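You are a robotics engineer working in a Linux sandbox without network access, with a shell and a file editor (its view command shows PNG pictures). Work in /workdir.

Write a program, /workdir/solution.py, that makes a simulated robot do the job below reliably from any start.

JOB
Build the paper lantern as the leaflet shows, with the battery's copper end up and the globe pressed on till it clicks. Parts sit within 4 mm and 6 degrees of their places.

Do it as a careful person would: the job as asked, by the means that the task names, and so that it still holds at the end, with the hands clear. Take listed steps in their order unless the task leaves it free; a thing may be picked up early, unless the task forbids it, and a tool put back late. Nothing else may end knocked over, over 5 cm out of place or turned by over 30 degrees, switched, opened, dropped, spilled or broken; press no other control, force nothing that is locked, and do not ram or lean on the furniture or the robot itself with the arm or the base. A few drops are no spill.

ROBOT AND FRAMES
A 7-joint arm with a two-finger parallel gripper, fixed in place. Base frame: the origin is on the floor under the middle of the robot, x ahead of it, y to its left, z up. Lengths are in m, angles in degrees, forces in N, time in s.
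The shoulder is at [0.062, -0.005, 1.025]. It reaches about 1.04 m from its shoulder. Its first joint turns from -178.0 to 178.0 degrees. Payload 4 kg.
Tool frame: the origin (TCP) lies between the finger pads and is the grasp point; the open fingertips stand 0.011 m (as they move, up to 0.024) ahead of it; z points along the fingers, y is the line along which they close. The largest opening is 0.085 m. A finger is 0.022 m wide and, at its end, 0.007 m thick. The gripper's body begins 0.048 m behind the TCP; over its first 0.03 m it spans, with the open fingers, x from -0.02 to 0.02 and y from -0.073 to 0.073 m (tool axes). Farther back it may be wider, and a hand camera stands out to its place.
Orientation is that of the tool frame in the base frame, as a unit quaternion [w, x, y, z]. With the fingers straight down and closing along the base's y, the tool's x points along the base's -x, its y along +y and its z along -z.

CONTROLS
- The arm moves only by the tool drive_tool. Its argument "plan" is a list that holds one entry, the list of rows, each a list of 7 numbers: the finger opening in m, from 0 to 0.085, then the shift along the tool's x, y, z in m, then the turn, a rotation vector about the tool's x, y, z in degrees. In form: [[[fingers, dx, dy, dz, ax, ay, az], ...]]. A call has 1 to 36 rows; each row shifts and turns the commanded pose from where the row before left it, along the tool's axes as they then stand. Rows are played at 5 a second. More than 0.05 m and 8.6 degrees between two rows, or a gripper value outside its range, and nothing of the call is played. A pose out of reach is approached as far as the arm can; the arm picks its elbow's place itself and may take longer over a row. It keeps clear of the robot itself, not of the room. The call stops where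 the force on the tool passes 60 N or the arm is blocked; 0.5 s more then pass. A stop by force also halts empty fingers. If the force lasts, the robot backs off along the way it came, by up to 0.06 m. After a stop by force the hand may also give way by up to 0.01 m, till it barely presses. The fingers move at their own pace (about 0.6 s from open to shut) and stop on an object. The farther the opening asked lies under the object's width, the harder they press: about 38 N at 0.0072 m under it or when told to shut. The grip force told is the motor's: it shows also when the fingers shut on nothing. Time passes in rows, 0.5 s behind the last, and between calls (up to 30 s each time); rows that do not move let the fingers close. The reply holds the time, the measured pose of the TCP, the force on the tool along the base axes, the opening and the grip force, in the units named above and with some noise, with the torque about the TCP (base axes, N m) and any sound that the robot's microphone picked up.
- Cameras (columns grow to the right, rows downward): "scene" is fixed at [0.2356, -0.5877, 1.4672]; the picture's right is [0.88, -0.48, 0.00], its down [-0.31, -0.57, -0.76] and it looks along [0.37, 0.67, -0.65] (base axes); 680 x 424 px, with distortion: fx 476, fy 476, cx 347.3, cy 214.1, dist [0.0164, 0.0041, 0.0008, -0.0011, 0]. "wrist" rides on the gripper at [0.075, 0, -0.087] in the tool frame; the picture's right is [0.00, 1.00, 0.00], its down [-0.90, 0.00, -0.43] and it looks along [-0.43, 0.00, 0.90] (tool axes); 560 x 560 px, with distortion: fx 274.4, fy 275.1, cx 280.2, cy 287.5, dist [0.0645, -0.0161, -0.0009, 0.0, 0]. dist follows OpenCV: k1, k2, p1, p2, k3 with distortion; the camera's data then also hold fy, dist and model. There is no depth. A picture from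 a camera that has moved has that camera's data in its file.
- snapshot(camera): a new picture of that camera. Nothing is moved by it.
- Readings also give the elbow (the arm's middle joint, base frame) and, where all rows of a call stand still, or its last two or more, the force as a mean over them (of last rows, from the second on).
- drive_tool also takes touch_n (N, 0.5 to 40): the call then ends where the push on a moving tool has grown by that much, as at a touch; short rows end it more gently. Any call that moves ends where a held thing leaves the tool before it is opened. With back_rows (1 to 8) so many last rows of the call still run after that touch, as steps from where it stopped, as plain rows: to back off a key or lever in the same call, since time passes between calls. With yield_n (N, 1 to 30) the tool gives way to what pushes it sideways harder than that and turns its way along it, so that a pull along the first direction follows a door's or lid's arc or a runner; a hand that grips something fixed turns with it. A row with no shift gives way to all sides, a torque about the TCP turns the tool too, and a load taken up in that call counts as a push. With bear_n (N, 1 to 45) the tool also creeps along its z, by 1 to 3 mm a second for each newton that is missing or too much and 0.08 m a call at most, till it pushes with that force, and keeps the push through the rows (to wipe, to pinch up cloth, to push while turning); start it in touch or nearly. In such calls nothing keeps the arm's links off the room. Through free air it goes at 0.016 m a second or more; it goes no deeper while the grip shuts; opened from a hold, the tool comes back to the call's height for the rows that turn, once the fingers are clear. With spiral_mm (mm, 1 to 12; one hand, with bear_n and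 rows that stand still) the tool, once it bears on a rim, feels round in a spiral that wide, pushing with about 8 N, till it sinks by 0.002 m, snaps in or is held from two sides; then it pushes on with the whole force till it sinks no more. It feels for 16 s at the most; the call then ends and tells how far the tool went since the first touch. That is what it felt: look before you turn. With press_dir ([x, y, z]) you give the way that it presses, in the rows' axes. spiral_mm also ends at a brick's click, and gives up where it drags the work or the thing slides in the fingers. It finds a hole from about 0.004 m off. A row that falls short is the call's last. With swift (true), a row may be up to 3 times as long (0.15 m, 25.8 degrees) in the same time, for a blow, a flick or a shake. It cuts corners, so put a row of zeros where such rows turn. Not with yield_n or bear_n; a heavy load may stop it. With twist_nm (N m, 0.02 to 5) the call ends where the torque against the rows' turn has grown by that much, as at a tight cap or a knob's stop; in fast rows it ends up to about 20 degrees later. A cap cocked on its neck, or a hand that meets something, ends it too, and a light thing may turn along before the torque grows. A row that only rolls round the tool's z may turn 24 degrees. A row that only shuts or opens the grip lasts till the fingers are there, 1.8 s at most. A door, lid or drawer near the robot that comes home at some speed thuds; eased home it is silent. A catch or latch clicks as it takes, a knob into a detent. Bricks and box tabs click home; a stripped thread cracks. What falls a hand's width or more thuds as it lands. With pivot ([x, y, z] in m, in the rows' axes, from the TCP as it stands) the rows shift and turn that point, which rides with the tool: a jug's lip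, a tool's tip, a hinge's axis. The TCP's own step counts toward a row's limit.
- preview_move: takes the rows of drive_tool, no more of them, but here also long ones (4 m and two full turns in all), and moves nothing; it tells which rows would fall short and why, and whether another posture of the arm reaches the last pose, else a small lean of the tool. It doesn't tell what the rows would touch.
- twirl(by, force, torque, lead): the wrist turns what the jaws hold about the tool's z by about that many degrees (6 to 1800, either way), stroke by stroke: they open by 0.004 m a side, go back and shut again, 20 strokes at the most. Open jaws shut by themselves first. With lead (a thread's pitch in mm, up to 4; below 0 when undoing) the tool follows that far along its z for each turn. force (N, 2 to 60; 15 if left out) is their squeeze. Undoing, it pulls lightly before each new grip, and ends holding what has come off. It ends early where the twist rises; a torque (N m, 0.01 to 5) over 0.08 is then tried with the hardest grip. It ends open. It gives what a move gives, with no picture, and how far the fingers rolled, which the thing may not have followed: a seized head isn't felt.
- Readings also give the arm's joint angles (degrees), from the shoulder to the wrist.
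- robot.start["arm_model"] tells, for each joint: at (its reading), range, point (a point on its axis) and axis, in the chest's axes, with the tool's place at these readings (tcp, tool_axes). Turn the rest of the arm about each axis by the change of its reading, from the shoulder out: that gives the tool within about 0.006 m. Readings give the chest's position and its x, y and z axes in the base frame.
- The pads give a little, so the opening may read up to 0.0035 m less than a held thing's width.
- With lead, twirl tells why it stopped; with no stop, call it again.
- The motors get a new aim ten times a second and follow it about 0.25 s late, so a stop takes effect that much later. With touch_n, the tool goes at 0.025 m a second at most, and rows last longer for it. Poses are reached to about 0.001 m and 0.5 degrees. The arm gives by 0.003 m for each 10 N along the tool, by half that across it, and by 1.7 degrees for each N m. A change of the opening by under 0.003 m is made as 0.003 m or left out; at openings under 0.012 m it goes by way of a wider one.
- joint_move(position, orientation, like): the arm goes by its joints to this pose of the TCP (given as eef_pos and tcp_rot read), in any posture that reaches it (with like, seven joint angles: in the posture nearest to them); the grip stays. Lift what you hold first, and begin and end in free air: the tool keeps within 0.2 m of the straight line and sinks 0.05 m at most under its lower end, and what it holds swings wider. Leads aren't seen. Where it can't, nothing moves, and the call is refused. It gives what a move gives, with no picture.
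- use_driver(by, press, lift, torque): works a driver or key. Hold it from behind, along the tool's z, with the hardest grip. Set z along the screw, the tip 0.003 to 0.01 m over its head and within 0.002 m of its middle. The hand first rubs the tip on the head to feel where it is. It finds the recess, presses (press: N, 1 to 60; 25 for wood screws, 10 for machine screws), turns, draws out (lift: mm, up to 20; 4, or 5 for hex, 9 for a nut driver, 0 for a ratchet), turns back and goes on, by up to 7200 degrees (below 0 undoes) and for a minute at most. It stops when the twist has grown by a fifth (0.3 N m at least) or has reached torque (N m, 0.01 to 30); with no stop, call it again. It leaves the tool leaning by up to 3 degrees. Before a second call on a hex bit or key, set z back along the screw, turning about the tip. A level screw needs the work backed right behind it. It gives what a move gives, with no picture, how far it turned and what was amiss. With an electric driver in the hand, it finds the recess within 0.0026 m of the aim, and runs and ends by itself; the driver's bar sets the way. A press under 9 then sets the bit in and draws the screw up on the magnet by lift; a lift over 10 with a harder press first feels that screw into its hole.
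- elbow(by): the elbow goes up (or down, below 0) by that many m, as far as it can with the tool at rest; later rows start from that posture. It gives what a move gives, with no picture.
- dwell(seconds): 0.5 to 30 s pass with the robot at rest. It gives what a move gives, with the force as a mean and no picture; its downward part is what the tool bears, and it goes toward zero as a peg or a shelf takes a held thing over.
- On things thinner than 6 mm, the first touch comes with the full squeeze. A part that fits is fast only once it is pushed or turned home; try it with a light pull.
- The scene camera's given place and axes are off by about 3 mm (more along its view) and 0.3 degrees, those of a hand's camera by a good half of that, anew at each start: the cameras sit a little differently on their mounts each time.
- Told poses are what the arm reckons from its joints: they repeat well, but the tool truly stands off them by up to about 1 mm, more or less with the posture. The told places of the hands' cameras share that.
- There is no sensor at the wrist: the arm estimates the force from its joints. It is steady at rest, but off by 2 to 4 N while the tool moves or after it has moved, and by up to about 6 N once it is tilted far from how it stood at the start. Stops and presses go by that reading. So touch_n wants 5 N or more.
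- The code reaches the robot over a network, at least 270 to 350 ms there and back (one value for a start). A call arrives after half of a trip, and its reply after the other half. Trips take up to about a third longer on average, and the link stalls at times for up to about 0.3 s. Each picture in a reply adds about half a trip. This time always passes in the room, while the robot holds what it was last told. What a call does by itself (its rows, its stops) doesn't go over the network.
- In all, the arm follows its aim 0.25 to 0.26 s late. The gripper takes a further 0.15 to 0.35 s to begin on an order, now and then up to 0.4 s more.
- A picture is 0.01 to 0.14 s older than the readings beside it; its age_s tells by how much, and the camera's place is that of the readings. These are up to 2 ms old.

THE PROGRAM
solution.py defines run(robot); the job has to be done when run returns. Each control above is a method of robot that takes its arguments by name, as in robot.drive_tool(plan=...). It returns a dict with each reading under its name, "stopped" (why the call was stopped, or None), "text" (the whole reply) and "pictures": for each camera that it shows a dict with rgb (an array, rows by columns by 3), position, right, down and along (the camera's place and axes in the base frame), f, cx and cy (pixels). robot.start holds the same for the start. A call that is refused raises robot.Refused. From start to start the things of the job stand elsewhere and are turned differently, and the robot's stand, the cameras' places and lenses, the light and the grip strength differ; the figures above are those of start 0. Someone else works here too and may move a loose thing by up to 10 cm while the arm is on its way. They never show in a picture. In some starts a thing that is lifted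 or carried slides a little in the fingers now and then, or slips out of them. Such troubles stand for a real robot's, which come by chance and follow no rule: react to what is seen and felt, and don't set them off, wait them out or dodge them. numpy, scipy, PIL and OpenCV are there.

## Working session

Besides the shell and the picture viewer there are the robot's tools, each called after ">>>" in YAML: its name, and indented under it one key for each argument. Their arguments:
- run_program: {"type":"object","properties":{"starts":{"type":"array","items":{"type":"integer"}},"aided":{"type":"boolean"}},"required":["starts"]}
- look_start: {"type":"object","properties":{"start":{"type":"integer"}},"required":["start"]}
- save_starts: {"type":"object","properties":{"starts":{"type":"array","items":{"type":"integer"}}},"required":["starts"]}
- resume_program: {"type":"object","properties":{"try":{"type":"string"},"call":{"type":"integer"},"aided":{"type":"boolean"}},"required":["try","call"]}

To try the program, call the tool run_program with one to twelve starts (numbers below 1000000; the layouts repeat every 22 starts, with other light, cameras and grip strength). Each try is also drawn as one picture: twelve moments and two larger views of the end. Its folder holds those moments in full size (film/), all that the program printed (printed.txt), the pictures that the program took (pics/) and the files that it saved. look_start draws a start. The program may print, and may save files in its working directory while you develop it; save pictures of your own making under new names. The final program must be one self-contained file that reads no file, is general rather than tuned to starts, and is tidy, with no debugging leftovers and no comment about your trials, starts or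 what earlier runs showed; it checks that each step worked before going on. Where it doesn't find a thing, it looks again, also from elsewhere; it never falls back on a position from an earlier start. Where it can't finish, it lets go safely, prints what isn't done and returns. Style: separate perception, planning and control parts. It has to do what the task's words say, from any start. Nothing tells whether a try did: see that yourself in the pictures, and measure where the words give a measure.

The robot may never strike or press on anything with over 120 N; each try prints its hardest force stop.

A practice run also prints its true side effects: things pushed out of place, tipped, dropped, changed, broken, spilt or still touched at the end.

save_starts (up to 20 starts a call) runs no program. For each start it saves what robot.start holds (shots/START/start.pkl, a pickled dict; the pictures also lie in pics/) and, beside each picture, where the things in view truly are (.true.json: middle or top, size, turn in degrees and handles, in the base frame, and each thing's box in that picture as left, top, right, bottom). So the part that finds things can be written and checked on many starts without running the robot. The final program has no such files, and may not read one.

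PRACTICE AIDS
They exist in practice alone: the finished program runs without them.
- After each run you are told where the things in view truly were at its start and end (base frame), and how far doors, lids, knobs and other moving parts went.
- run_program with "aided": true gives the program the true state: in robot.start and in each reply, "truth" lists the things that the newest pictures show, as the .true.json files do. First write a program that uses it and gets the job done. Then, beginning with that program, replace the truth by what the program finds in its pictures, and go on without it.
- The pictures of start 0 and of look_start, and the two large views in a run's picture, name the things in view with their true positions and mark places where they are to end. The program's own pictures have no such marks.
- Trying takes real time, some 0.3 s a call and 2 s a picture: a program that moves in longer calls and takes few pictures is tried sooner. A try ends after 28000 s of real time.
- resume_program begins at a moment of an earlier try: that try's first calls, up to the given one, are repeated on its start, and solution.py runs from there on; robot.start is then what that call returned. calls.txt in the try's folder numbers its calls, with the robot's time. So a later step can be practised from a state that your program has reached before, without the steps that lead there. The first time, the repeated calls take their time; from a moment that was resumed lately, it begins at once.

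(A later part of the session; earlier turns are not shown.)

View /tmp/a.png

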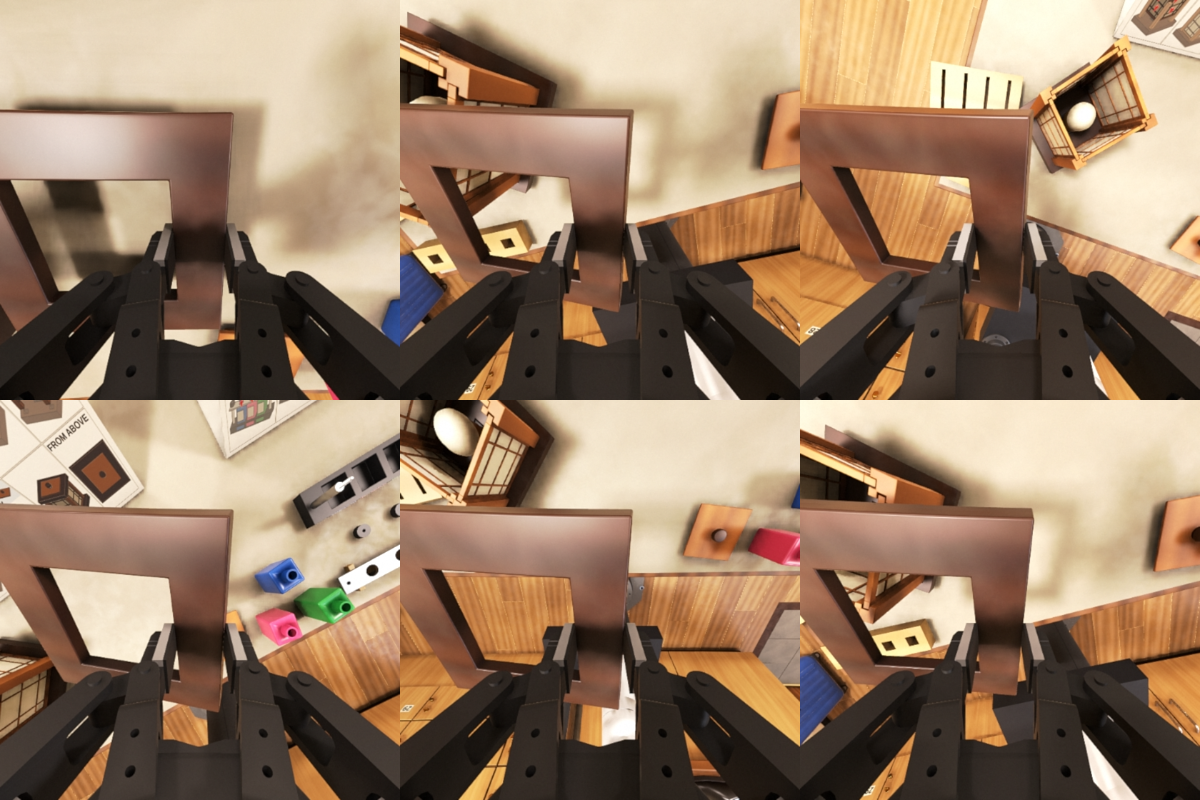

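```bash
cd /workdir && wc -l src/*.py && cat src/f_job.py
```

```text
  117 src/a_head.py
  370 src/b_models.py
  706 src/c_vision.py
  250 src/d_plan.py
   86 src/e_control.py
  421 src/f_job.py
 1950 total
# ======================================================================================
# The job
# ======================================================================================

# Poses of the tool for looking over the table, as place, heading and tilt.
OVERVIEW = [((0.43, 0.33, 1.12), 20, 10), ((0.56, 0.26, 1.08), 35, 22), ((0.58, 0.04, 1.08), 0, 22),
            ((0.54, -0.18, 1.08), -30, 20), ((0.43, -0.18, 1.10), -10, 0), ((0.45, 0.05, 1.10), 0, -5)]
SECOND_LOOK = [((0.52, 0.36, 1.08), -50, 5), ((0.66, 0.20, 1.08), -40, 12), ((0.68, -0.02, 1.08), 50, 12),
               ((0.64, -0.22, 1.08), 40, 10), ((0.48, -0.32, 1.08), 30, 5), ((0.46, 0.0, 1.08), 0, -8)]
ROUND_THE_BASE = [(0.21, -135, -10), (0.22, -45, 25), (0.24, 45, 10), (0.26, 135, -10)]     # height, turn, tilt
# How far to the side a part is tried, in turn, when it meets the rim of its seat.
HOPS = np.array([(0, 0), (0, 0), (0.8, 0), (-0.8, 0), (0, 0.8), (0, -0.8), (0, 0), (1.6, 0), (-1.6, 0), (0.8, 0.8),
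                 (-0.8, -0.8), (-0.8, 0.8), (0.8, -0.8), (0, 1.6), (0, -1.6), (2.4, 0), (-2.4, 0)]) * MM
HOVER = 0.016                           # how far over its seat's rim a part is held for lining up
SETBACKS = 5                            # how often the mounting of one part may go wrong


class Job:
    """Builds the lantern step by step, looking before and after each."""

    def __init__(self, robot):
        self.arm, self.reach, self.scene = Arm(robot), Reach(robot.start), Scene()
        self.planner = Planner(self.reach, self.scene)
        self.held = self.grasp = None       # the part in the fingers, placed in the tool frame, and how it was taken
        self.has_clicked = False

    # ---- looking ----

    def survey(self):
        """Finds the table and the base, calibrates the camera on the base, and finds all the other things."""
        first = pointing(*OVERVIEW[0])
        self.arm.jump(first, self.reach.joints(first))
        for stations in (OVERVIEW, SECOND_LOOK, OVERVIEW):
            views = self.look_from(pointing(*station) for station in stations)
            base, score = search(BASE, views, Table(views, ROUGH_TABLE))
            if score < SURE:
                continue
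            outward = bearing(base.place - self.reach.shoulder)
            close = self.look_from(pointing(base.place + UP * height, outward + turn, tilt)
                                   for height, turn, tilt in ROUND_THE_BASE)
            base = calibrate(self.arm.camera, base, views + close)
            if min(edge_match(base, [view])[0] for view in close) > SURE:
                self.scene.begin(Table(views + close, base.place[2]), base)
                return self.take_stock(views + close)
        raise Trouble("the base is not to be found")

    def take_stock(self, views=None):
        """Looks over the whole table, and again from elsewhere while a part is missing."""
        if not self.held:
            self.arm.grip(0.085)
        views = views or self.look_from(pointing(*station) for station in OVERVIEW)
        self.scene.update(views)
        self.scene.seek(views, self.held)
        if self.scene.lacking(self.held):
            more = self.look_from(pointing(*station) for station in SECOND_LOOK)
            self.scene.seek(more, self.held)
            self.scene.seek_fallen(views + more, self.held)

    def look(self):
        """Takes a picture, and notes how the held part now lies in the fingers."""
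        self.arm.anchor()
        view = self.arm.look()
        if self.held:
            self.check_grip()
            fit, score, has_slid = fit_held(self.held, inverse(self.grasp.hold), view)
            if score > SURE:
                self.held = fit
                if has_slid:
                    self.grasp.hold = inverse(fit.pose)
            view.cover(self.held)
        return view

    def look_from(self, tools):
        views = []
        for tool in tools:
            self.travel(self.reach.within(tool, 0.03))
            views.append(self.look())
        return views

    def look_at(self, place, turns, height=0.3, aside=0.0):
        return self.look_from(self.planner.viewpoint(place, turn, height, aside) for turn in turns)

    def study(self, part):
        """Refits a loose part, any way round, in close pictures from two sides."""
        if not self.scene.confirm(part, self.look_at(part.middle, (-50, 50)), any_way_round=True):
            raise Trouble(f"the {part.shape.name} is no longer where it was")

    def sight(self, thing):
        """Refits a thing in a new picture, if that shows enough of it."""
        view = self.look()
        if view.shows(thing) and not self.scene.confirm(thing, [view]):
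            raise Trouble(f"the {thing.shape.name} is no longer where it was")
        return view

    def check_grip(self):
        if self.held and self.arm.opening < self.grasp.width - 0.0042:
            name, self.held = self.held.shape.name, None
            raise Trouble(f"the {name} is not in the fingers")

    # ---- moving ----

    def glide(self, path, rest=3):
        """Follows a path through free air."""
        arrived = self.arm.follow(path, rest)
        self.check_grip()
        if not arrived:
            raise Trouble("the arm did not get to where it was going")

    def travel(self, target, toward=None):
        """Goes over all things to a pose. Before a long way down toward a thing, it looks whether that is there."""
        arm, body = self.arm, hand_skin(round(max(self.arm.opening, self.arm.width), 3))
        if self.held:
            body = np.vstack([body, self.held.skin()])
        if arm.swivel > (60 if self.held else 35):
            self.glide(self.planner.climb(arm.aim, body, self.planner.ceiling() + 0.07), 1)
            arm.jump(arm.aim, self.reach.joints(arm.aim))
        across, down = self.planner.route(arm.aim, self.reach.within(target), body)
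        if toward and len(down) > 3:
            self.glide(across)
            self.sight(toward)
            across = []
        self.glide(across + down)

    def rise(self, height, step=0.01):
        self.glide(line(self.arm.aim, self.reach.within(raised(self.arm.aim, height)), step, 6))

    def close_in(self, thing, hold, opening):
        """Brings the open fingers round a thing, looking from above it and again before they shut."""
        arm = self.arm
        arm.grip(opening)
        self.travel(raised(thing.pose @ hold, 0.04), thing)
        self.sight(thing)
        arm.move(self.reach.within(raised(thing.pose @ hold, 0.036)), rest=1)
        if not arm.move(thing.pose @ hold, 0.005, rest=2, touch_n=9):
            self.rise(0.02)
            raise Trouble(f"the fingers met something on the way to the {thing.shape.name}")
        self.sight(thing)
        if gap(arm.aim, thing.pose @ hold)[0] > 0.0008:
            arm.move(thing.pose @ hold, 0.002, 2, rest=2)

    def take(self, part, grasp):
        """Picks up a loose part."""
        arm = self.arm
        self.close_in(part, grasp.hold, grasp.opening)
        arm.grip(0.0)
        off = twist_of(inverse(part.pose @ grasp.hold) @ arm.pose) * [1, 0, 1, 0, 1, 0]     # the pads centre the rest
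        grasp.hold = grasp.hold @ pose(off[:3], off[3:])
        self.held, self.grasp = part.at(inverse(grasp.hold)), grasp
        self.scene.loose.remove(part)
        self.check_grip()
        self.rise(0.03, 0.008)
        if part.shape not in RACKS:         # it shows best against the bare table
            self.look()
            grasp.hold = inverse(self.held.pose)

    def release(self):
        self.arm.grip(self.grasp.opening)
        self.held = None
        self.rise(0.04)

    def choose_seat(self, seats):
        """The best of these (cost, pose) seats for the part as it is held."""
        grasp = Grasp(inverse(self.held.pose), self.grasp.width, self.grasp.opening)
        seat = self.planner.best_seat(self.held, grasp, seats, self.planner.ceiling())[1]
        if seat is None:
            self.grasp.is_for_mounting = False
            raise Trouble(f"the {self.held.shape.name} cannot be put in place as it is held")
        return seat

    def set_down(self, seats):
        """Puts the held part down at one of these (cost, pose) seats, and lets go once it is felt to stand there."""
        arm, seat = self.arm, self.choose_seat(seats)
        self.travel(raised(seat @ inverse(self.held.pose), 0.035))
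        self.look()
        tool = seat @ inverse(self.held.pose)
        arm.move(raised(tool, 0.032), 0.005, 2, rest=2)
        is_free = arm.move(raised(tool, 0.008), 0.004, touch_n=7) and arm.move(raised(tool, -0.008), 0.001, touch_n=5)
        self.check_grip()
        if is_free or arm.pose[2, 3] > tool[2, 3] + 0.008:
            self.rise(0.03)
            raise Trouble(f"the {self.held.shape.name} does not come to stand where it should")
        part = self.held.at(seat)
        self.scene.loose.append(part)
        self.release()
        self.sight(part)
        return part

    def put_away(self):
        """Frees the hand: a panel goes back into its stand, another part onto a free spot."""
        if self.held.shape is PANEL:
            self.set_down([(0.0, twin) for slot in self.scene.empty_slots(PANEL) for twin in PANEL.twins(slot)])
        else:
            self.set_down(self.planner.standing_seats(self.held))

    def stand_up(self, part):
        """Sees to it that a part stands the right way up, if need be by laying it elsewhere first. None if not."""
        for _ in range(6):
            self.study(part)
            if part.is_upright:
                return part
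            for seats_for in (self.planner.standing_seats, self.planner.lying_seats):
                seats = seats_for(part)
                grasp = self.planner.transfer(part, seats)
                if grasp:
                    break
            else:
                return None
            self.take(part, grasp)
            part = self.set_down(seats)
        return None

    def draw_near(self):
        """Slides the base, by the holder in its socket, to where the arm reaches over it."""
        arm, scene, holder = self.arm, self.scene, self.scene.built(HOLDER)[0]
        target = self.planner.building_place()
        if gap(target, scene.lantern.pose)[0] < 0.012:
            return
        self.grasp = self.planner.transfer(holder.at(scene.lantern.pose @ holder.pose), [(0, target @ holder.pose)])
        if self.grasp is None:
            raise Trouble("the base is out of reach")
        hold = holder.pose @ self.grasp.hold
        self.close_in(scene.lantern, hold, self.grasp.opening)
        arm.grip(0.0)
        arm.move(target @ hold, 0.005, 2, rest=2, touch_n=20)
        reached = arm.pose @ inverse(hold)
        scene.lantern.pose = pose((*reached[:2, 3], scene.table.height), (0, 0, bearing(reached[:, 0])))
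        self.release()
        self.sight(scene.lantern)

    # ---- building ----

    def open_seats(self, joint):
        """The empty seats of this kind of part as (cost, pose) in the base frame, with all their equal turns."""
        seats = [self.scene.lantern.pose @ seat for seat in self.scene.open_seats(joint)]
        return [(0.0, twin) for seat in seats for twin in joint.shape.twins(seat)]

    def sight_seat(self, joint, seat):
        """Refits the lantern, and the posts if they guide the part, in a new picture."""
        view = self.sight(self.scene.lantern)
        if joint.guide is POST:
            for post in self.scene.guides(joint, seat):
                self.scene.confirm_member(post, [view])

    def line_up(self, joint, seat, hop):
        """Brings the held part just over its seat by sight; returns the tool's pose with the part seated."""
        arm, scene = self.arm, self.scene
        for _ in range(4):
            if joint.shape is FRAME:        # it hides the lantern
                self.look()
            else:
                self.sight_seat(joint, seat)
            tool = scene.mouth(joint, seat) @ inverse(self.held.pose)
            distance, angle = gap(arm.aim, raised(tool, joint.depth + HOVER))
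            if distance < 0.0025 and angle < 1.5:
                break
            self.glide(line(arm.aim, self.reach.within(raised(tool, joint.depth + HOVER)), 0.004, 2))
        tool = pose(spin(heading_of(tool))[:3, :2] @ hop) @ tool
        if arm.move(raised(tool, joint.depth + 0.004), 0.003, rest=3, touch_n=9):
            arm.anchor()
        return tool

    def lower(self, joint, tool):
        """Lets the lined-up part down into its seat. False if it is held up at the rim or on the way."""
        arm = self.arm
        stages = (joint.depth - 0.004, 0.0012), (joint.depth - 0.012, 0.002), (0.003, 0.004), (-0.003, 0.001)
        for height, step in stages:
            if height < arm.aim[2, 3] - tool[2, 3] - 0.001 and (height > 0.002 or step < 0.002):
                if not arm.move(raised(tool, height), step, rest=2, touch_n=7) or arm.lag > 0.0015:
                    break
        self.check_grip()
        highest = tool[2, 3] + min(0.007 + joint.depth / 20, joint.depth - 0.0035)
        if joint.shape is GLOBE and arm.pose[2, 3] > highest:       # its collar fits closer than the eye can tell
            arm.feel_round()
            self.check_grip()
        return arm.pose[2, 3] < highest

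    def insert(self, joint):
        """Puts the held part into an empty seat, trying a little to each side if it meets the rim."""
        arm, lantern = self.arm, self.scene.lantern
        seat = inverse(lantern.pose) @ self.choose_seat(self.open_seats(joint))

        def over_seat():
            return raised(lantern.pose @ seat @ inverse(self.held.pose), joint.depth + HOVER)

        if joint.shape is FRAME:
            self.travel(raised(over_seat() @ pose((-0.11, 0, 0)), 0.02))
            self.sight_seat(joint, seat)
        self.travel(over_seat(), lantern)
        for hop in HOPS:
            tool = self.line_up(joint, seat, hop)
            if self.lower(joint, tool):
                arm.move(raised(arm.aim, max(0.0, arm.lag - 0.001)), 0.004, rest=1)
                return seat
            self.glide(line(arm.aim, self.reach.within(raised(tool, joint.depth + HOVER)), 0.005, 6))
        self.grasp.is_for_mounting = False
        raise Trouble(f"the {joint.shape.name} does not go in")

    def press(self, globe):
        """Pushes on the globe's top with the fingertips, harder and harder. False if it does not click."""
        arm, lantern = self.arm, self.scene.lantern

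        def touching():
            return pointing(carry(lantern.pose @ globe.seat, GLOBE.top + UP * fingertip(0.02)), heading_of(arm.aim))

        self.travel(raised(touching(), 0.04))
        arm.grip(0.02)
        self.sight(lantern)
        tool = touching()
        self.glide(line(arm.aim, raised(tool, 0.014), 0.005, 2))
        arm.anchor()
        arm.move(raised(tool, 0.011), 0.002, rest=1)
        arm.move(raised(tool, -0.006), 0.002, touch_n=5)
        for _ in range(14):
            drift = (arm.pose - tool)[:3, 3] * [1, 1, 0]
            arm.move(pose(-drift / 2) @ raised(arm.aim, -0.003), 0.001, rest=2)
            if arm.clicked or arm.force[2] > 42:
                break
        clicked = arm.clicked
        arm.move(raised(tool, 0.008), 0.006, 2)
        self.glide(line(arm.aim, raised(tool, 0.03), 0.006, 2))
        return clicked

    def inspect(self, member):
        """Checks that a part sits in its place, if need be from the sides. If not, it no longer counts as built."""
        scene, views = self.scene, [self.look()]
        for turns in ((), (-80, 80), (0, 135)):
            views += self.look_at(scene.lantern.place, turns, 0.32, 0.1)
            is_home, perched = scene.judge(member, views) if scene.confirm(scene.lantern, views) else (False, None)
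            if is_home:
                return
        scene.lantern.shape.members.remove(member)
        scene.loose += [perched] if perched else []
        raise Trouble(f"the {member.shape.name} is not seen in its place")

    def fetch(self, joint):
        """Picks up a part of this kind so that it can go into a seat: a fallen one first, else the nearest."""
        parts = self.scene.waiting(joint.shape)
        for part in sorted(parts, key=lambda part: (part.is_upright, length(part.place - self.reach.shoulder))):
            if joint.shape is POST or not part.is_upright:      # which way round a post is shows only close up
                part = self.stand_up(part)
            if part is None:
                continue
            if joint.shape is GLOBE:
                self.draw_near()
            grasp = self.planner.transfer(part, self.open_seats(joint))
            if grasp:
                grasp.is_for_mounting = True
                return self.take(part, grasp)
        raise Trouble(f"the {joint.shape.name} {'cannot be brought to its seat' if parts else 'is not to be found'}")

    def mount(self, joint):
        """Brings one part of this kind into the lantern and lets go of it."""
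        if self.held and not self.grasp.is_for_mounting:
            self.put_away()
        if not self.held:
            self.fetch(joint)
        seat = self.insert(joint)
        self.scene.lantern.shape.members.append(Member(joint.shape, seat))
        self.release()

    def click_on(self, globe):
        """Presses the globe home. If it does not click, it counts as loose, to be put on anew."""
        self.has_clicked = self.has_clicked or self.press(globe) or self.press(globe)
        if not self.has_clicked:
            self.scene.lantern.shape.members.remove(globe)
            self.scene.loose.append(globe.at(self.scene.lantern.pose @ globe.seat))
            raise Trouble("the globe does not click")

    def persist(self, joint):
        """Adds one more part of this kind to the lantern and checks it, taking stock anew after each setback."""
        count, trouble = len(self.scene.built(joint.shape)), None
        for _ in range(SETBACKS + 1):
            try:
                if trouble:
                    self.take_stock()
                if len(self.scene.built(joint.shape)) == count:
                    self.mount(joint)
                member = self.scene.built(joint.shape)[-1]
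                if joint.shape is GLOBE:
                    self.click_on(member)
                return self.inspect(member)
            except Trouble as setback:
                trouble = setback
        raise trouble

    def build(self):
        """Takes the leaflet's steps in their order, and looks the finished lantern over."""
        self.survey()
        for joint in LEAFLET:
            while self.scene.open_seats(joint):
                self.persist(joint)
        views = self.look_at(self.scene.lantern.place, (-70, 70), 0.36, 0.1)
        self.scene.confirm(self.scene.lantern, views)
        for member in self.scene.built(FRAME) + self.scene.built(LID):
            if not self.scene.judge(member, views)[0]:
                raise Trouble(f"the {member.shape.name} is not seen in its place at the end")

    def withdraw(self):
        """Lets go of what is still held, on the table, and takes the hand clear."""
            if self.held:
                self.put_away()
            if self.held:
                place = self.planner.free_spots(self.held, 0.0)[0][1]
                self.travel(pointing(place + UP * 0.2, bearing(place - self.reach.shoulder)))
                self.arm.move(raised(self.arm.aim, -0.19), 0.005, touch_n=6)
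                self.release()
        with contextlib.suppress(Trouble):
            self.travel(pointing(*OVERVIEW[-1]))


def run(robot):
    job = Job(robot)
    try:
        job.build()
        print("The lantern is built.")
    except Exception as trouble:
        missing = [joint.shape.name for joint in LEAFLET for _ in job.scene.open_seats(joint)]
        print(f"Not finished: {trouble}." + f" Still to go in: {', '.join(missing)}." * bool(missing))
    job.withdraw()
```

```bash
cd /workdir && cat src/a_head.py src/b_models.py
```

```text
"""Builds the paper lantern: holder, battery, globe, four posts, four panels, top frame, lid.

Parts:  geometry and models -> perception -> planning -> control -> the job.
A pose is a 4 x 4 matrix in the base frame. Lengths are in m and angles in degrees, but the
models' tables are in mm. A part's origin is the middle of its underside, its z points up.
"""
import contextlib
import copy
import functools
import itertools

import cv2
import numpy as np
from scipy.spatial import ConvexHull
from scipy.spatial.transform import Rotation

MM = 0.001
UP = np.array([0.0, 0.0, 1.0])


class Trouble(Exception):
    """A step did not work out; the message says which and why."""


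# ======================================================================================
# Geometry
# ======================================================================================

def pose(shift=(0, 0, 0), turn=(0, 0, 0)):
    """The pose with this shift and this rotation vector."""
    matrix = np.eye(4)
    matrix[:3, :3] = cv2.Rodrigues(np.radians(np.asarray(turn, float)))[0]
    matrix[:3, 3] = shift
    return matrix


def spin(angle):
    return pose(turn=(0, 0, angle))


def pointing(place, heading, tilt=0.0):
    """The tool's pose with its x (the camera's side) toward heading, leaning away from it by tilt."""
    return pose(place, (0, 0, heading)) @ pose(turn=(0, -tilt, 0)) @ pose(turn=(180, 0, 0))


def raised(matrix, height):
    return pose(UP * height) @ matrix


def inverse(matrix):
    return np.linalg.inv(matrix)


def carry(matrix, points):
    """Points that are given in a pose's frame, in the frame in which the pose is given."""
    return points @ matrix[:3, :3].T + matrix[:3, 3]


def turn_of(matrix):
    return np.degrees(Rotation.from_matrix(matrix[:3, :3]).as_rotvec())


def twist_of(matrix):
    """A pose as its shift and its rotation vector."""
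    return np.r_[matrix[:3, 3], turn_of(matrix)]


def bearing(vector):
    return np.degrees(np.arctan2(vector[1], vector[0]))


def heading_of(tool):
    """The bearing of the camera's side of the tool."""
    return bearing(tool[:, 1]) + 90


def lean_of(matrix):
    """The angle between a pose's z and the upright."""
    return np.degrees(np.arccos(np.clip(matrix[2, 2], -1, 1)))


def wrapped(angle, period=360):
    return (angle + period / 2) % period - period / 2


def length(vector):
    return float(np.linalg.norm(vector))


def gap(first, second):
    """The distance and the angle between two poses."""
    return length(first[:3, 3] - second[:3, 3]), length(turn_of(inverse(first) @ second))


def blend(first, second, share):
    matrix = first @ pose(turn=share * turn_of(inverse(first) @ second))
    matrix[:3, 3] = first[:3, 3] + share * (second[:3, 3] - first[:3, 3])
    return matrix


def line(start, end, step, turn):
    """The poses after start on the straight way to end, at most step and turn apart."""
    distance, angle = gap(start, end)
    count = max(1, int(np.ceil(max(distance / step, angle / turn))))
    return [blend(start, end, (index + 1) / count) for index in range(count)]


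def steps(reach, step):
    """Values from -reach to reach, 0 among them."""
    count = int(round(reach / step))
    return np.arange(-count, count + 1) * step


def grid(xs, ys, zs=(0.0,)):
    return np.stack(np.meshgrid(xs, ys, zs, indexing="ij"), -1).reshape(-1, 3)


# ======================================================================================
# Models of the parts and of the hand
# ======================================================================================

class Stance:
    """A way for a shape to rest (upright, or fallen over): its attitudes, and its coloured spots and grips in them."""

    def __init__(self, attitudes):
        self.attitudes, self.spots, self.grips = attitudes, [], []


class Shape:
    """A model, given in mm: solids (that hide and bump), edges and stances.

    folds is the number of turns about z in which it looks the same, 0 for a round thing.
    play is how far it can turn between the pads: about the tool's x, the tool's y and its own z.
    """

    def __init__(self, name, folds=1, spacing=3.0, play=(0, 6, 0)):
        self.name, self.folds, self.spacing, self.play = name, folds, spacing, play
        self.middles, self.halves, self.is_round = np.zeros((0, 3)), np.zeros((0, 3)), np.zeros(0, bool)
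        self.points, self.tangents, self.seams = np.zeros((0, 3)), np.zeros((0, 3)), np.zeros((0, 3))
        self.tubes, self.domes, self.members = [], [], []
        self.stances = [Stance([np.eye(4)])]

    def solid(self, low, high, is_round=False):
        """A box, or the upright cylinder in it, between two corners."""
        low, high = np.array(low) * MM, np.array(high) * MM
        self.middles = np.vstack([self.middles, (low + high) / 2])
        self.halves = np.vstack([self.halves, np.abs(high - low) / 2])
        self.is_round = np.append(self.is_round, is_round)
        return self

    def edge(self, start, end):
        """A straight edge, kept as points along it."""
        start, span = np.array(start, float), np.subtract(end, start)
        count = int(np.clip(length(span) / self.spacing, 2, 24))
        margin = min(0.25, 1.0 / length(span))
        self.points = np.vstack([self.points, (start + np.linspace(margin, 1 - margin, count)[:, None] * span) * MM])
        self.tangents = np.vstack([self.tangents, np.tile(span / length(span), (count, 1))])
        return self

    def loop(self, corners, z):
        for start, end in zip(corners, corners[1:] + corners[:1]):
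            self.edge((*start, z), (*end, z))
        return self

    def square(self, half, z, x=0, y=0):
        return self.loop([(x + a * half, y + b * half) for a, b in CORNERS], z)

    def block(self, half_x, half_y, bottom, top):
        """A solid box with all its edges."""
        corners = [(a * half_x, b * half_y) for a, b in CORNERS]
        for corner in corners:
            self.edge((*corner, bottom), (*corner, top))
        return self.loop(corners, bottom).loop(corners, top).solid((-half_x, -half_y, bottom), (half_x, half_y, top))

    def ring(self, radius, z):
        points = circle(radius, z, max(10, int(2 * np.pi * radius / self.spacing)))
        self.points = np.vstack([self.points, points * MM])
        self.tangents = np.vstack([self.tangents, np.cross(UP, points) / radius])
        return self

    def tube(self, radius, bottom, top):
        """A cylinder, whose outline depends on where it is seen from."""
        self.tubes.append(np.array([radius, bottom, top]) * MM)
        return self.solid((-radius, -radius, bottom), (radius, radius, top), True)

    def dome(self, radius, bottom, widest, top):
        """An ellipsoid, cut off at the bottom."""
        self.domes.append(np.array([radius, bottom, widest, top]) * MM)
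        for share in (0.3, 0.6, 0.8, 0.95):
            inner, height = radius * np.sqrt(1 - share ** 2), share * (top - widest)
            self.solid((-inner, -inner, max(bottom, widest - height)), (inner, inner, widest + height), True)
        return self

    def colour(self, name, points):
        """Spots on or beside the shape, in its latest stance, that show this colour."""
        self.stances[-1].spots.append((name, np.array(points, float) * MM))
        return self

    def grip(self, point, headings, width):
        """Ways to pinch the shape from above, at this point, with the camera's side toward each heading."""
        self.stances[-1].grips += [(pointing(np.array(point) * MM, heading), width * MM) for heading in headings]
        return self

    def grip_ends(self, height):
        """Ways to pinch the shape end to end, for where its sides cannot be got at."""
        for aside, roll in itertools.product((0, -6, 6), (90, -90)):
            self.stances[-1].grips.append((pose(np.array([0, aside, height / 2]) * MM, (roll, 0, 0)), height * MM))
        return self

    def fallen(self, turns, height):
        """Begins the stance of the fallen shape: turned in one of these ways, with its middle at this height."""
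        self.stances.append(Stance([pose(UP * height * MM, turn) @ pose(-self.middle) for turn in turns]))
        return self

    def holding(self, members):
        """A copy that carries these things, which are placed in its frame."""
        whole = copy.copy(self)
        whole.members = list(members)
        return whole

    def middle(self):
        return ((self.middles - self.halves).min(0) + (self.middles + self.halves).max(0)) / 2

    @property
    def top(self):
        return UP * max([dome[3] for dome in self.domes] + [2 * self.middle[2]])

    def radius(self):
        """Half of the largest extent."""
        return ((self.middles + self.halves).max(0) - self.middle).max()

    def headings(self, attitude, step):
        """The turns about the upright that look different in this attitude, so fine that no point skips a step."""
        period = 360 if abs(attitude[2, 2]) < 0.99 else 360 / self.folds if self.folds else 1
        return np.linspace(0, period, int(np.ceil(np.radians(period) * self.radius / step)), endpoint=False)

    def twins(self, matrix):
        """The poses in which the shape looks the same as in this one."""
        return [matrix @ spin(angle) for angle in np.linspace(0, 360, self.folds or 24, endpoint=False)]

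    def edges(self, eye):
        """Points on the edges and on the outline seen from eye, and the piece of edge that each stands for."""
        points, tangents = [self.points], [self.tangents]
        for radius, bottom, top in self.tubes:
            cosine = radius / max(np.hypot(eye[0], eye[1]), radius)
            heights = np.linspace(bottom + MM, top - MM, max(2, int((top - bottom) / MM / self.spacing)))
            for angle in np.arctan2(eye[1], eye[0]) + np.array([1, -1]) * np.arccos(cosine):
                points.append(radius * np.array([np.cos(angle), np.sin(angle), 0]) + heights[:, None] * UP)
                tangents.append(np.tile(UP, (len(heights), 1)))
        for radius, bottom, widest, top in self.domes:
            axes = np.array([radius, radius, top - widest])
            sight = (eye - UP * widest) / axes
            plane = np.linalg.svd(sight[None])[2][[1, 2, 0]]
            spokes = circle(np.sqrt(max(1 - 1 / (sight @ sight), 0.01)), 0, 48) @ plane
            rim = (spokes + sight / (sight @ sight)) * axes + UP * widest
            points.append(rim[rim[:, 2] > bottom])
            tangents.append(np.cross(plane[2], spokes)[rim[:, 2] > bottom] * axes / radius)
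        found = [(np.vstack(points), np.vstack(tangents) * self.spacing * MM)] + [m.edges(eye) for m in self.members]
        return [np.vstack(arrays) for arrays in zip(*found)]

    def hides(self, eye, points):
        """Whether the solids lie between eye and each point."""
        halves = self.halves - 0.3 * MM
        start, way = points[:, None] - self.middles, (eye - points)[:, None] + 1e-9
        first, second = (-halves - start) / way, (halves - start) / way
        enter, leave = np.minimum(first, second).max(2), np.maximum(first, second).min(2)
        if self.is_round.any():
            a, b = (way[..., :2] ** 2).sum(2), (start * way)[..., :2].sum(2)
            root = np.sqrt(np.maximum(b * b - a * ((start[..., :2] ** 2).sum(2) - halves[:, 0] ** 2), 0))
            enter = np.where(self.is_round, np.maximum(enter, (-b - root) / a), enter)
            leave = np.where(self.is_round, np.minimum(leave, (-b + root) / a), leave)
        hidden = (np.maximum(enter, 0) < np.minimum(leave, 1)).any(1)
        return np.any([hidden] + [member.hides(eye, points) for member in self.members], 0)

    def distance(self, points):
        """The distance of each point from the solids, below 0 inside."""
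        offset = points[:, None] - self.middles
        beyond = np.abs(offset) - self.halves
        radial = np.hypot(offset[..., 0], offset[..., 1]) - self.halves[:, 0]
        beyond[:, self.is_round, :2] = radial[:, self.is_round, None] * [1, 0] - [0, 1]
        own = (np.linalg.norm(np.maximum(beyond, 0), axis=2) + np.minimum(beyond.max(2), 0)).min(1, initial=1.0)
        return np.min([own] + [member.distance(points) for member in self.members], 0)

    def skin(self):
        """Points all over the solids' surfaces, closer together on thin ones."""
        found = [member.skin() for member in self.members]
        for middle, half, is_round in zip(self.middles, self.halves, self.is_round):
            spacing = np.clip(half.min(), 0.008, 0.02)
            unit = grid(*(np.linspace(-1, 1, int(np.ceil(2 * h / spacing)) + 1) for h in half))
            unit = unit[np.abs(unit).max(1) > 0.999]
            if is_round:
                unit[:, :2] /= np.maximum(np.hypot(unit[:, :1], unit[:, 1:2]), 1)
            found.append(middle + unit * half)
        return np.vstack(found)


class Thing:
    """A shape at a pose."""

    def __init__(self, shape, at):
        self.shape, self.pose = shape, at

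    @property
    def place(self):
        return self.pose[:3, 3]

    @property
    def middle(self):
        return carry(self.pose, self.shape.middle)

    @property
    def is_upright(self):
        return lean_of(self.pose) < 15

    @property
    def stance(self):
        return self.shape.stances[0 if self.is_upright else -1]

    def at(self, other_pose):
        return Thing(self.shape, other_pose)

    def edges(self, eye):
        points, pieces = self.shape.edges(carry(inverse(self.pose), eye))
        return carry(self.pose, points), pieces @ self.pose[:3, :3].T

    def near_sight(self, eye, points):
        """Whether the lines from eye to the points may pass through the thing."""
        if self.shape.members:
            return True
        ways, offset = points - eye, self.middle - eye
        shares = np.clip(ways @ offset / (ways * ways).sum(1), 0, 1)
        return ((ways * shares[:, None] - offset) ** 2).sum(1).min() < 3 * self.shape.radius ** 2

    def hides(self, eye, points):
        back = inverse(self.pose)
        return self.shape.hides(carry(back, eye), carry(back, points))

    def distance(self, points):
        return self.shape.distance(carry(inverse(self.pose), points))

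    def skin(self):
        return carry(self.pose, self.shape.skin())


def circle(radius, z, count=8):
    angles = np.arange(count) * 2 * np.pi / count
    return np.c_[radius * np.cos(angles), radius * np.sin(angles), np.full(count, z)]


def around(half, z):
    """The corners and the middles of the sides of a square."""
    return [(a * half, b * half, z) for a in (-1, 0, 1) for b in (-1, 0, 1) if a or b]


def column(bottom, top, count=4, x=0, y=0):
    return [(x, y, z) for z in np.linspace(bottom, top, count)]


CORNERS = [(-1, -1), (1, -1), (1, 1), (-1, 1)]
QUARTERS, ALL_ROUND = range(0, 360, 90), range(0, 360, 15)
SLOTS = (-66, -22, 22, 66)          # along either stand
SOCKET = 55                         # the posts' and panels' distance from the base's middle

BASE = Shape("base", 4).block(78, 78, 0, 26).square(20.8, 26)
for _a, _b in CORNERS:
    BASE.square(9.6, 26, _a * SOCKET, _b * SOCKET)
BASE.colour("dark", around(70, 26)).colour("dark", around(35, 26)).colour("pale", around(92, 13))

HOLDER = Shape("holder", 4, 2.5, (0, 6, 12)).block(20, 20, 0, 18).tube(19.5, 18, 44).tube(16.4, 44, 51)
HOLDER.ring(19.5, 44).ring(16.4, 51).ring(13.4, 51).grip((0, 0, 35), ALL_ROUND, 39)
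HOLDER.colour("black", column(4, 30) + around(14, 6)).colour("pale", circle(52, 15))
HOLDER.fallen([(0, 90, 0)], 20).grip((0, 0, 20), QUARTERS, 40).grip_ends(51)
HOLDER.colour("dark", column(4, 38) + around(12, 9))
HOLDER.colour("pale", [*grid([0], (-34, 34), (5, 45)), (0, 0, -16), (0, 0, 68)])

BATTERY = Shape("battery", 0, 2.5).tube(12.8, 0, 48.5).ring(12.8, 0).ring(12.8, 36.5).ring(12.6, 48.2)
BATTERY.ring(3.5, 50).grip((0, 0, 48), ALL_ROUND, 25.6)
BATTERY.colour("warm", circle(8, 48.5, 6)).colour("pale", circle(25, 48)).colour("pale", circle(36, 30))
BATTERY.fallen([(0, 90, 0)], 12.8).grip((0, 0, 32), ALL_ROUND, 25.6).grip_ends(50)
BATTERY.colour("blue", column(6, 28)).colour("warm", column(41, 46, 3)).colour("pale", circle(26, 25))

GLOBE = Shape("globe", 0, 2.5, (8, 8, 0)).tube(20.25, 0, 26).dome(22.6, 26, 38.6, 63.4)
GLOBE.ring(20.25, 0).ring(16.8, 0).ring(20.25, 26)
GLOBE.colour("brass", np.vstack([circle(12, 10, 4), circle(17, 3)])).colour("white", circle(9, 48, 4))
GLOBE.colour("pale", circle(40, 10)).grip((0, 0, 40), ALL_ROUND, 45).fallen([(0, 100, 0)], 23.9)
GLOBE.stances[1].spots, GLOBE.stances[1].grips = GLOBE.stances[0].spots, GLOBE.stances[0].grips

# A post is grooved toward its x and its y, from its top down to a solid foot.
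POST = Shape("post", 1, 2.0, (0, 4, 0)).solid((-9, -9, 0), (9, 9, 150))
_section = [(-8.8, -8.8), (8.8, -8.8), (8.8, -3.2), (4.5, -3.2), (4.5, 3.2), (8.8, 3.2),
            (8.8, 8.8), (3.2, 8.8), (3.2, 4.5), (-3.2, 4.5), (-3.2, 8.8), (-8.8, 8.8)]
POST.loop(_section, 149.8).square(8.8, 0).edge((8.8, -3.2, 18), (8.8, 3.2, 18)).edge((-3.2, 8.8, 18), (3.2, 8.8, 18))
for _x, _y in _section:
    if 8.8 in (abs(_x), abs(_y)):
        POST.edge((_x, _y, 0 if abs(_x) == abs(_y) else 18), (_x, _y, 150))
POST.colour("wood", column(30, 145, 6)).colour("pale", circle(28, 60)).grip((0, 0, 132), QUARTERS, 18)
POST.fallen([(0, 90, 0)], 9)
for _z in (115, 135, 90, 60, 35, 15):
    POST.grip((0, 0, _z), QUARTERS, 18)
BAR = Shape("post, any way round", 4, 2.0).block(9, 9, 0, 150)

PANEL = Shape("panel", 2, 1.5, (0, 0, 0)).block(49.5, 2.5, 0, 131).grip((0, 0, 122), (0, 180), 5)
for _x, _z in 3 * [(49.3, 131), (-49.3, 131), (49.5, 0), (-49.5, 0)]:       # seen edge-on, its ends tell the most
    PANEL.edge((_x, -1, _z), (_x, 1, _z))
PANEL.seams = grid((-41.5, 41.5), [0], [131]) * MM
PANEL.colour("wood", [(x, 0, 128) for x in (-45, -20, 20, 45)] + column(40, 110, 3, 46) + column(40, 110, 3, -46))

FRAME = Shape("top frame", 4, play=(0, 12, 0)).square(74, 20).square(74, 0).square(43.5, 20).square(43.5, 8)
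for _a, _b in CORNERS:
    FRAME.edge((74 * _a, 74 * _b, 0), (74 * _a, 74 * _b, 20))
for _side in (-1, 1):
    FRAME.solid((-74, 43.5 * _side, 8), (74, 74 * _side, 20)).solid((43.5 * _side, -74, 8), (74 * _side, 74, 20))
    FRAME.solid((-74, 65 * _side, 0), (74, 74 * _side, 13)).solid((65 * _side, -74, 0), (74 * _side, 74, 13))
    FRAME.grip((0, 58.75 * _side, 16), (0, 180), 30.5).grip((58.75 * _side, 0, 16), (90, 270), 30.5)
FRAME.colour("dark", around(66, 20)).colour("dark", around(52, 20))
FRAME.colour("pale", around(22, 10)).colour("pale", around(88, 10))

LID = Shape("lid", 4, play=(0, 6, 10)).block(50, 50, 7, 12).solid((-42.7, -42.7, 0), (42.7, 42.7, 8)).tube(12, 12, 30)
LID.ring(11.7, 30.7).grip((0, 0, 26.5), ALL_ROUND, 24)
LID.colour("warm", around(42, 12)).colour("dark", column(16, 28, 3)).colour("pale", around(62, 10))

POST_STAND = Shape("post stand", 2).block(92, 26, 0, 28).colour("warm", grid(SLOTS, (-18, 18), [28]))
PANEL_STAND = Shape("panel stand", 2).block(92, 62, 0, 26).colour("warm", grid((-82, 0, 82), (-50, 0, 50), [26]))
BOTTLE = Shape("bottle", 0).solid((-36, -36, 0), (36, 36, 120), True)

POST_RACK = Shape("stand with posts", 2).block(92, 26, 0, 28)
POST_RACK.colour("wood", [point for x in SLOTS for point in column(50, 150, 4, x)])
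PANEL_RACK = Shape("stand with panels", 2).block(92, 62, 0, 26)
PANEL_RACK.colour("wood", [(x, y, z) for x in SLOTS for y in (-45, 0, 45) for z in (30, 65, 100)])
for _shape in (POST_STAND, POST_RACK):
    _shape.colour("pale", [*grid((-104, 104), (-15, 15), [14]), (0, -40, 14), (0, 40, 14)])
for _shape in (PANEL_STAND, PANEL_RACK):
    _shape.colour("pale", [*grid((-108, 108), (-40, 40), [13]), (0, -76, 13), (0, 76, 13)])
for _x in SLOTS:
    POST_RACK.solid((_x - 9, -9, 28), (_x + 9, 9, 156))
    PANEL_RACK.solid((_x - 3, -49.5, 26), (_x + 3, 49.5, 137))
    for _a, _b in CORNERS:
        POST_RACK.edge((_x + 9 * _a, 9 * _b, 30), (_x + 9 * _a, 9 * _b, 100))
        PANEL_RACK.edge((_x + 3 * _a, 49.5 * _b, 28), (_x + 3 * _a, 49.5 * _b, 60))
RACKS = {POST: (POST_STAND, POST_RACK, 0), PANEL: (PANEL_STAND, PANEL_RACK, 90)}


class Joint:
    """How a kind of part sits in the lantern: its seats on the base, how deep it goes in, and what guides it."""

    def __init__(self, shape, seats, depth, guide):
        self.shape, self.seats, self.depth, self.guide = shape, seats, depth * MM, guide


def seat_at(x, y, z):
    return pose(np.array([x, y, z]) * MM)


LEAFLET = [
    Joint(HOLDER, [seat_at(0, 0, 8)], 18, BASE),
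    Joint(BATTERY, [seat_at(0, 0, 26)], 33, HOLDER),
    Joint(GLOBE, [seat_at(0, 0, 52)], 7, HOLDER),
    Joint(POST, [spin(angle) @ seat_at(-SOCKET, -SOCKET, 8) for angle in QUARTERS], 18, BASE),
    Joint(PANEL, [spin(angle) @ seat_at(0, -SOCKET, 26) for angle in QUARTERS], 132, POST),
    Joint(FRAME, [seat_at(0, 0, 149)], 9, POST),
    Joint(LID, [seat_at(0, 0, 162)], 7, FRAME),
]


def fingertip(opening):
    """How far the fingertips stand ahead of the TCP: they swing on a circle."""
    return np.sqrt(0.0572 ** 2 - (opening / 2 - 0.0059) ** 2) - 0.0329


def hand_shape(opening):
    """The fingers and the gripper's body, in the tool frame."""
    hand, half, tip = Shape("hand"), opening / MM / 2, fingertip(opening) / MM
    for side in (-1, 1):
        hand.solid((-11.5, side * (half - 0.3), tip - 38), (11.5, side * (half + 8), tip + 0.5))
        hand.solid((-12.5, side * (half + 6), tip - 45), (12.5, side * (half + 14), tip - 15))
        hand.solid((-20, side * (half - 1), tip - 75), (20, side * (half + 18), tip - 38))
        hand.solid((-15, side * half, tip - 75), (15, side * (half + 32), tip - 45))
    hand.solid((-20, -73, -100), (20, 73, -55)).solid((-20, -45, -70), (20, 45, -48))
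    return hand.solid((-40, -40, -145), (40, 40, -66), True)


WRIST = Shape("wrist").solid((-47, -47, -340), (47, 47, -145), True).solid((40, -46, -180), (88, 46, -140))
WRIST.solid((52, -24, -122), (108, 24, -76)).solid((30, -15, -140), (75, 15, -100))       # the camera
```

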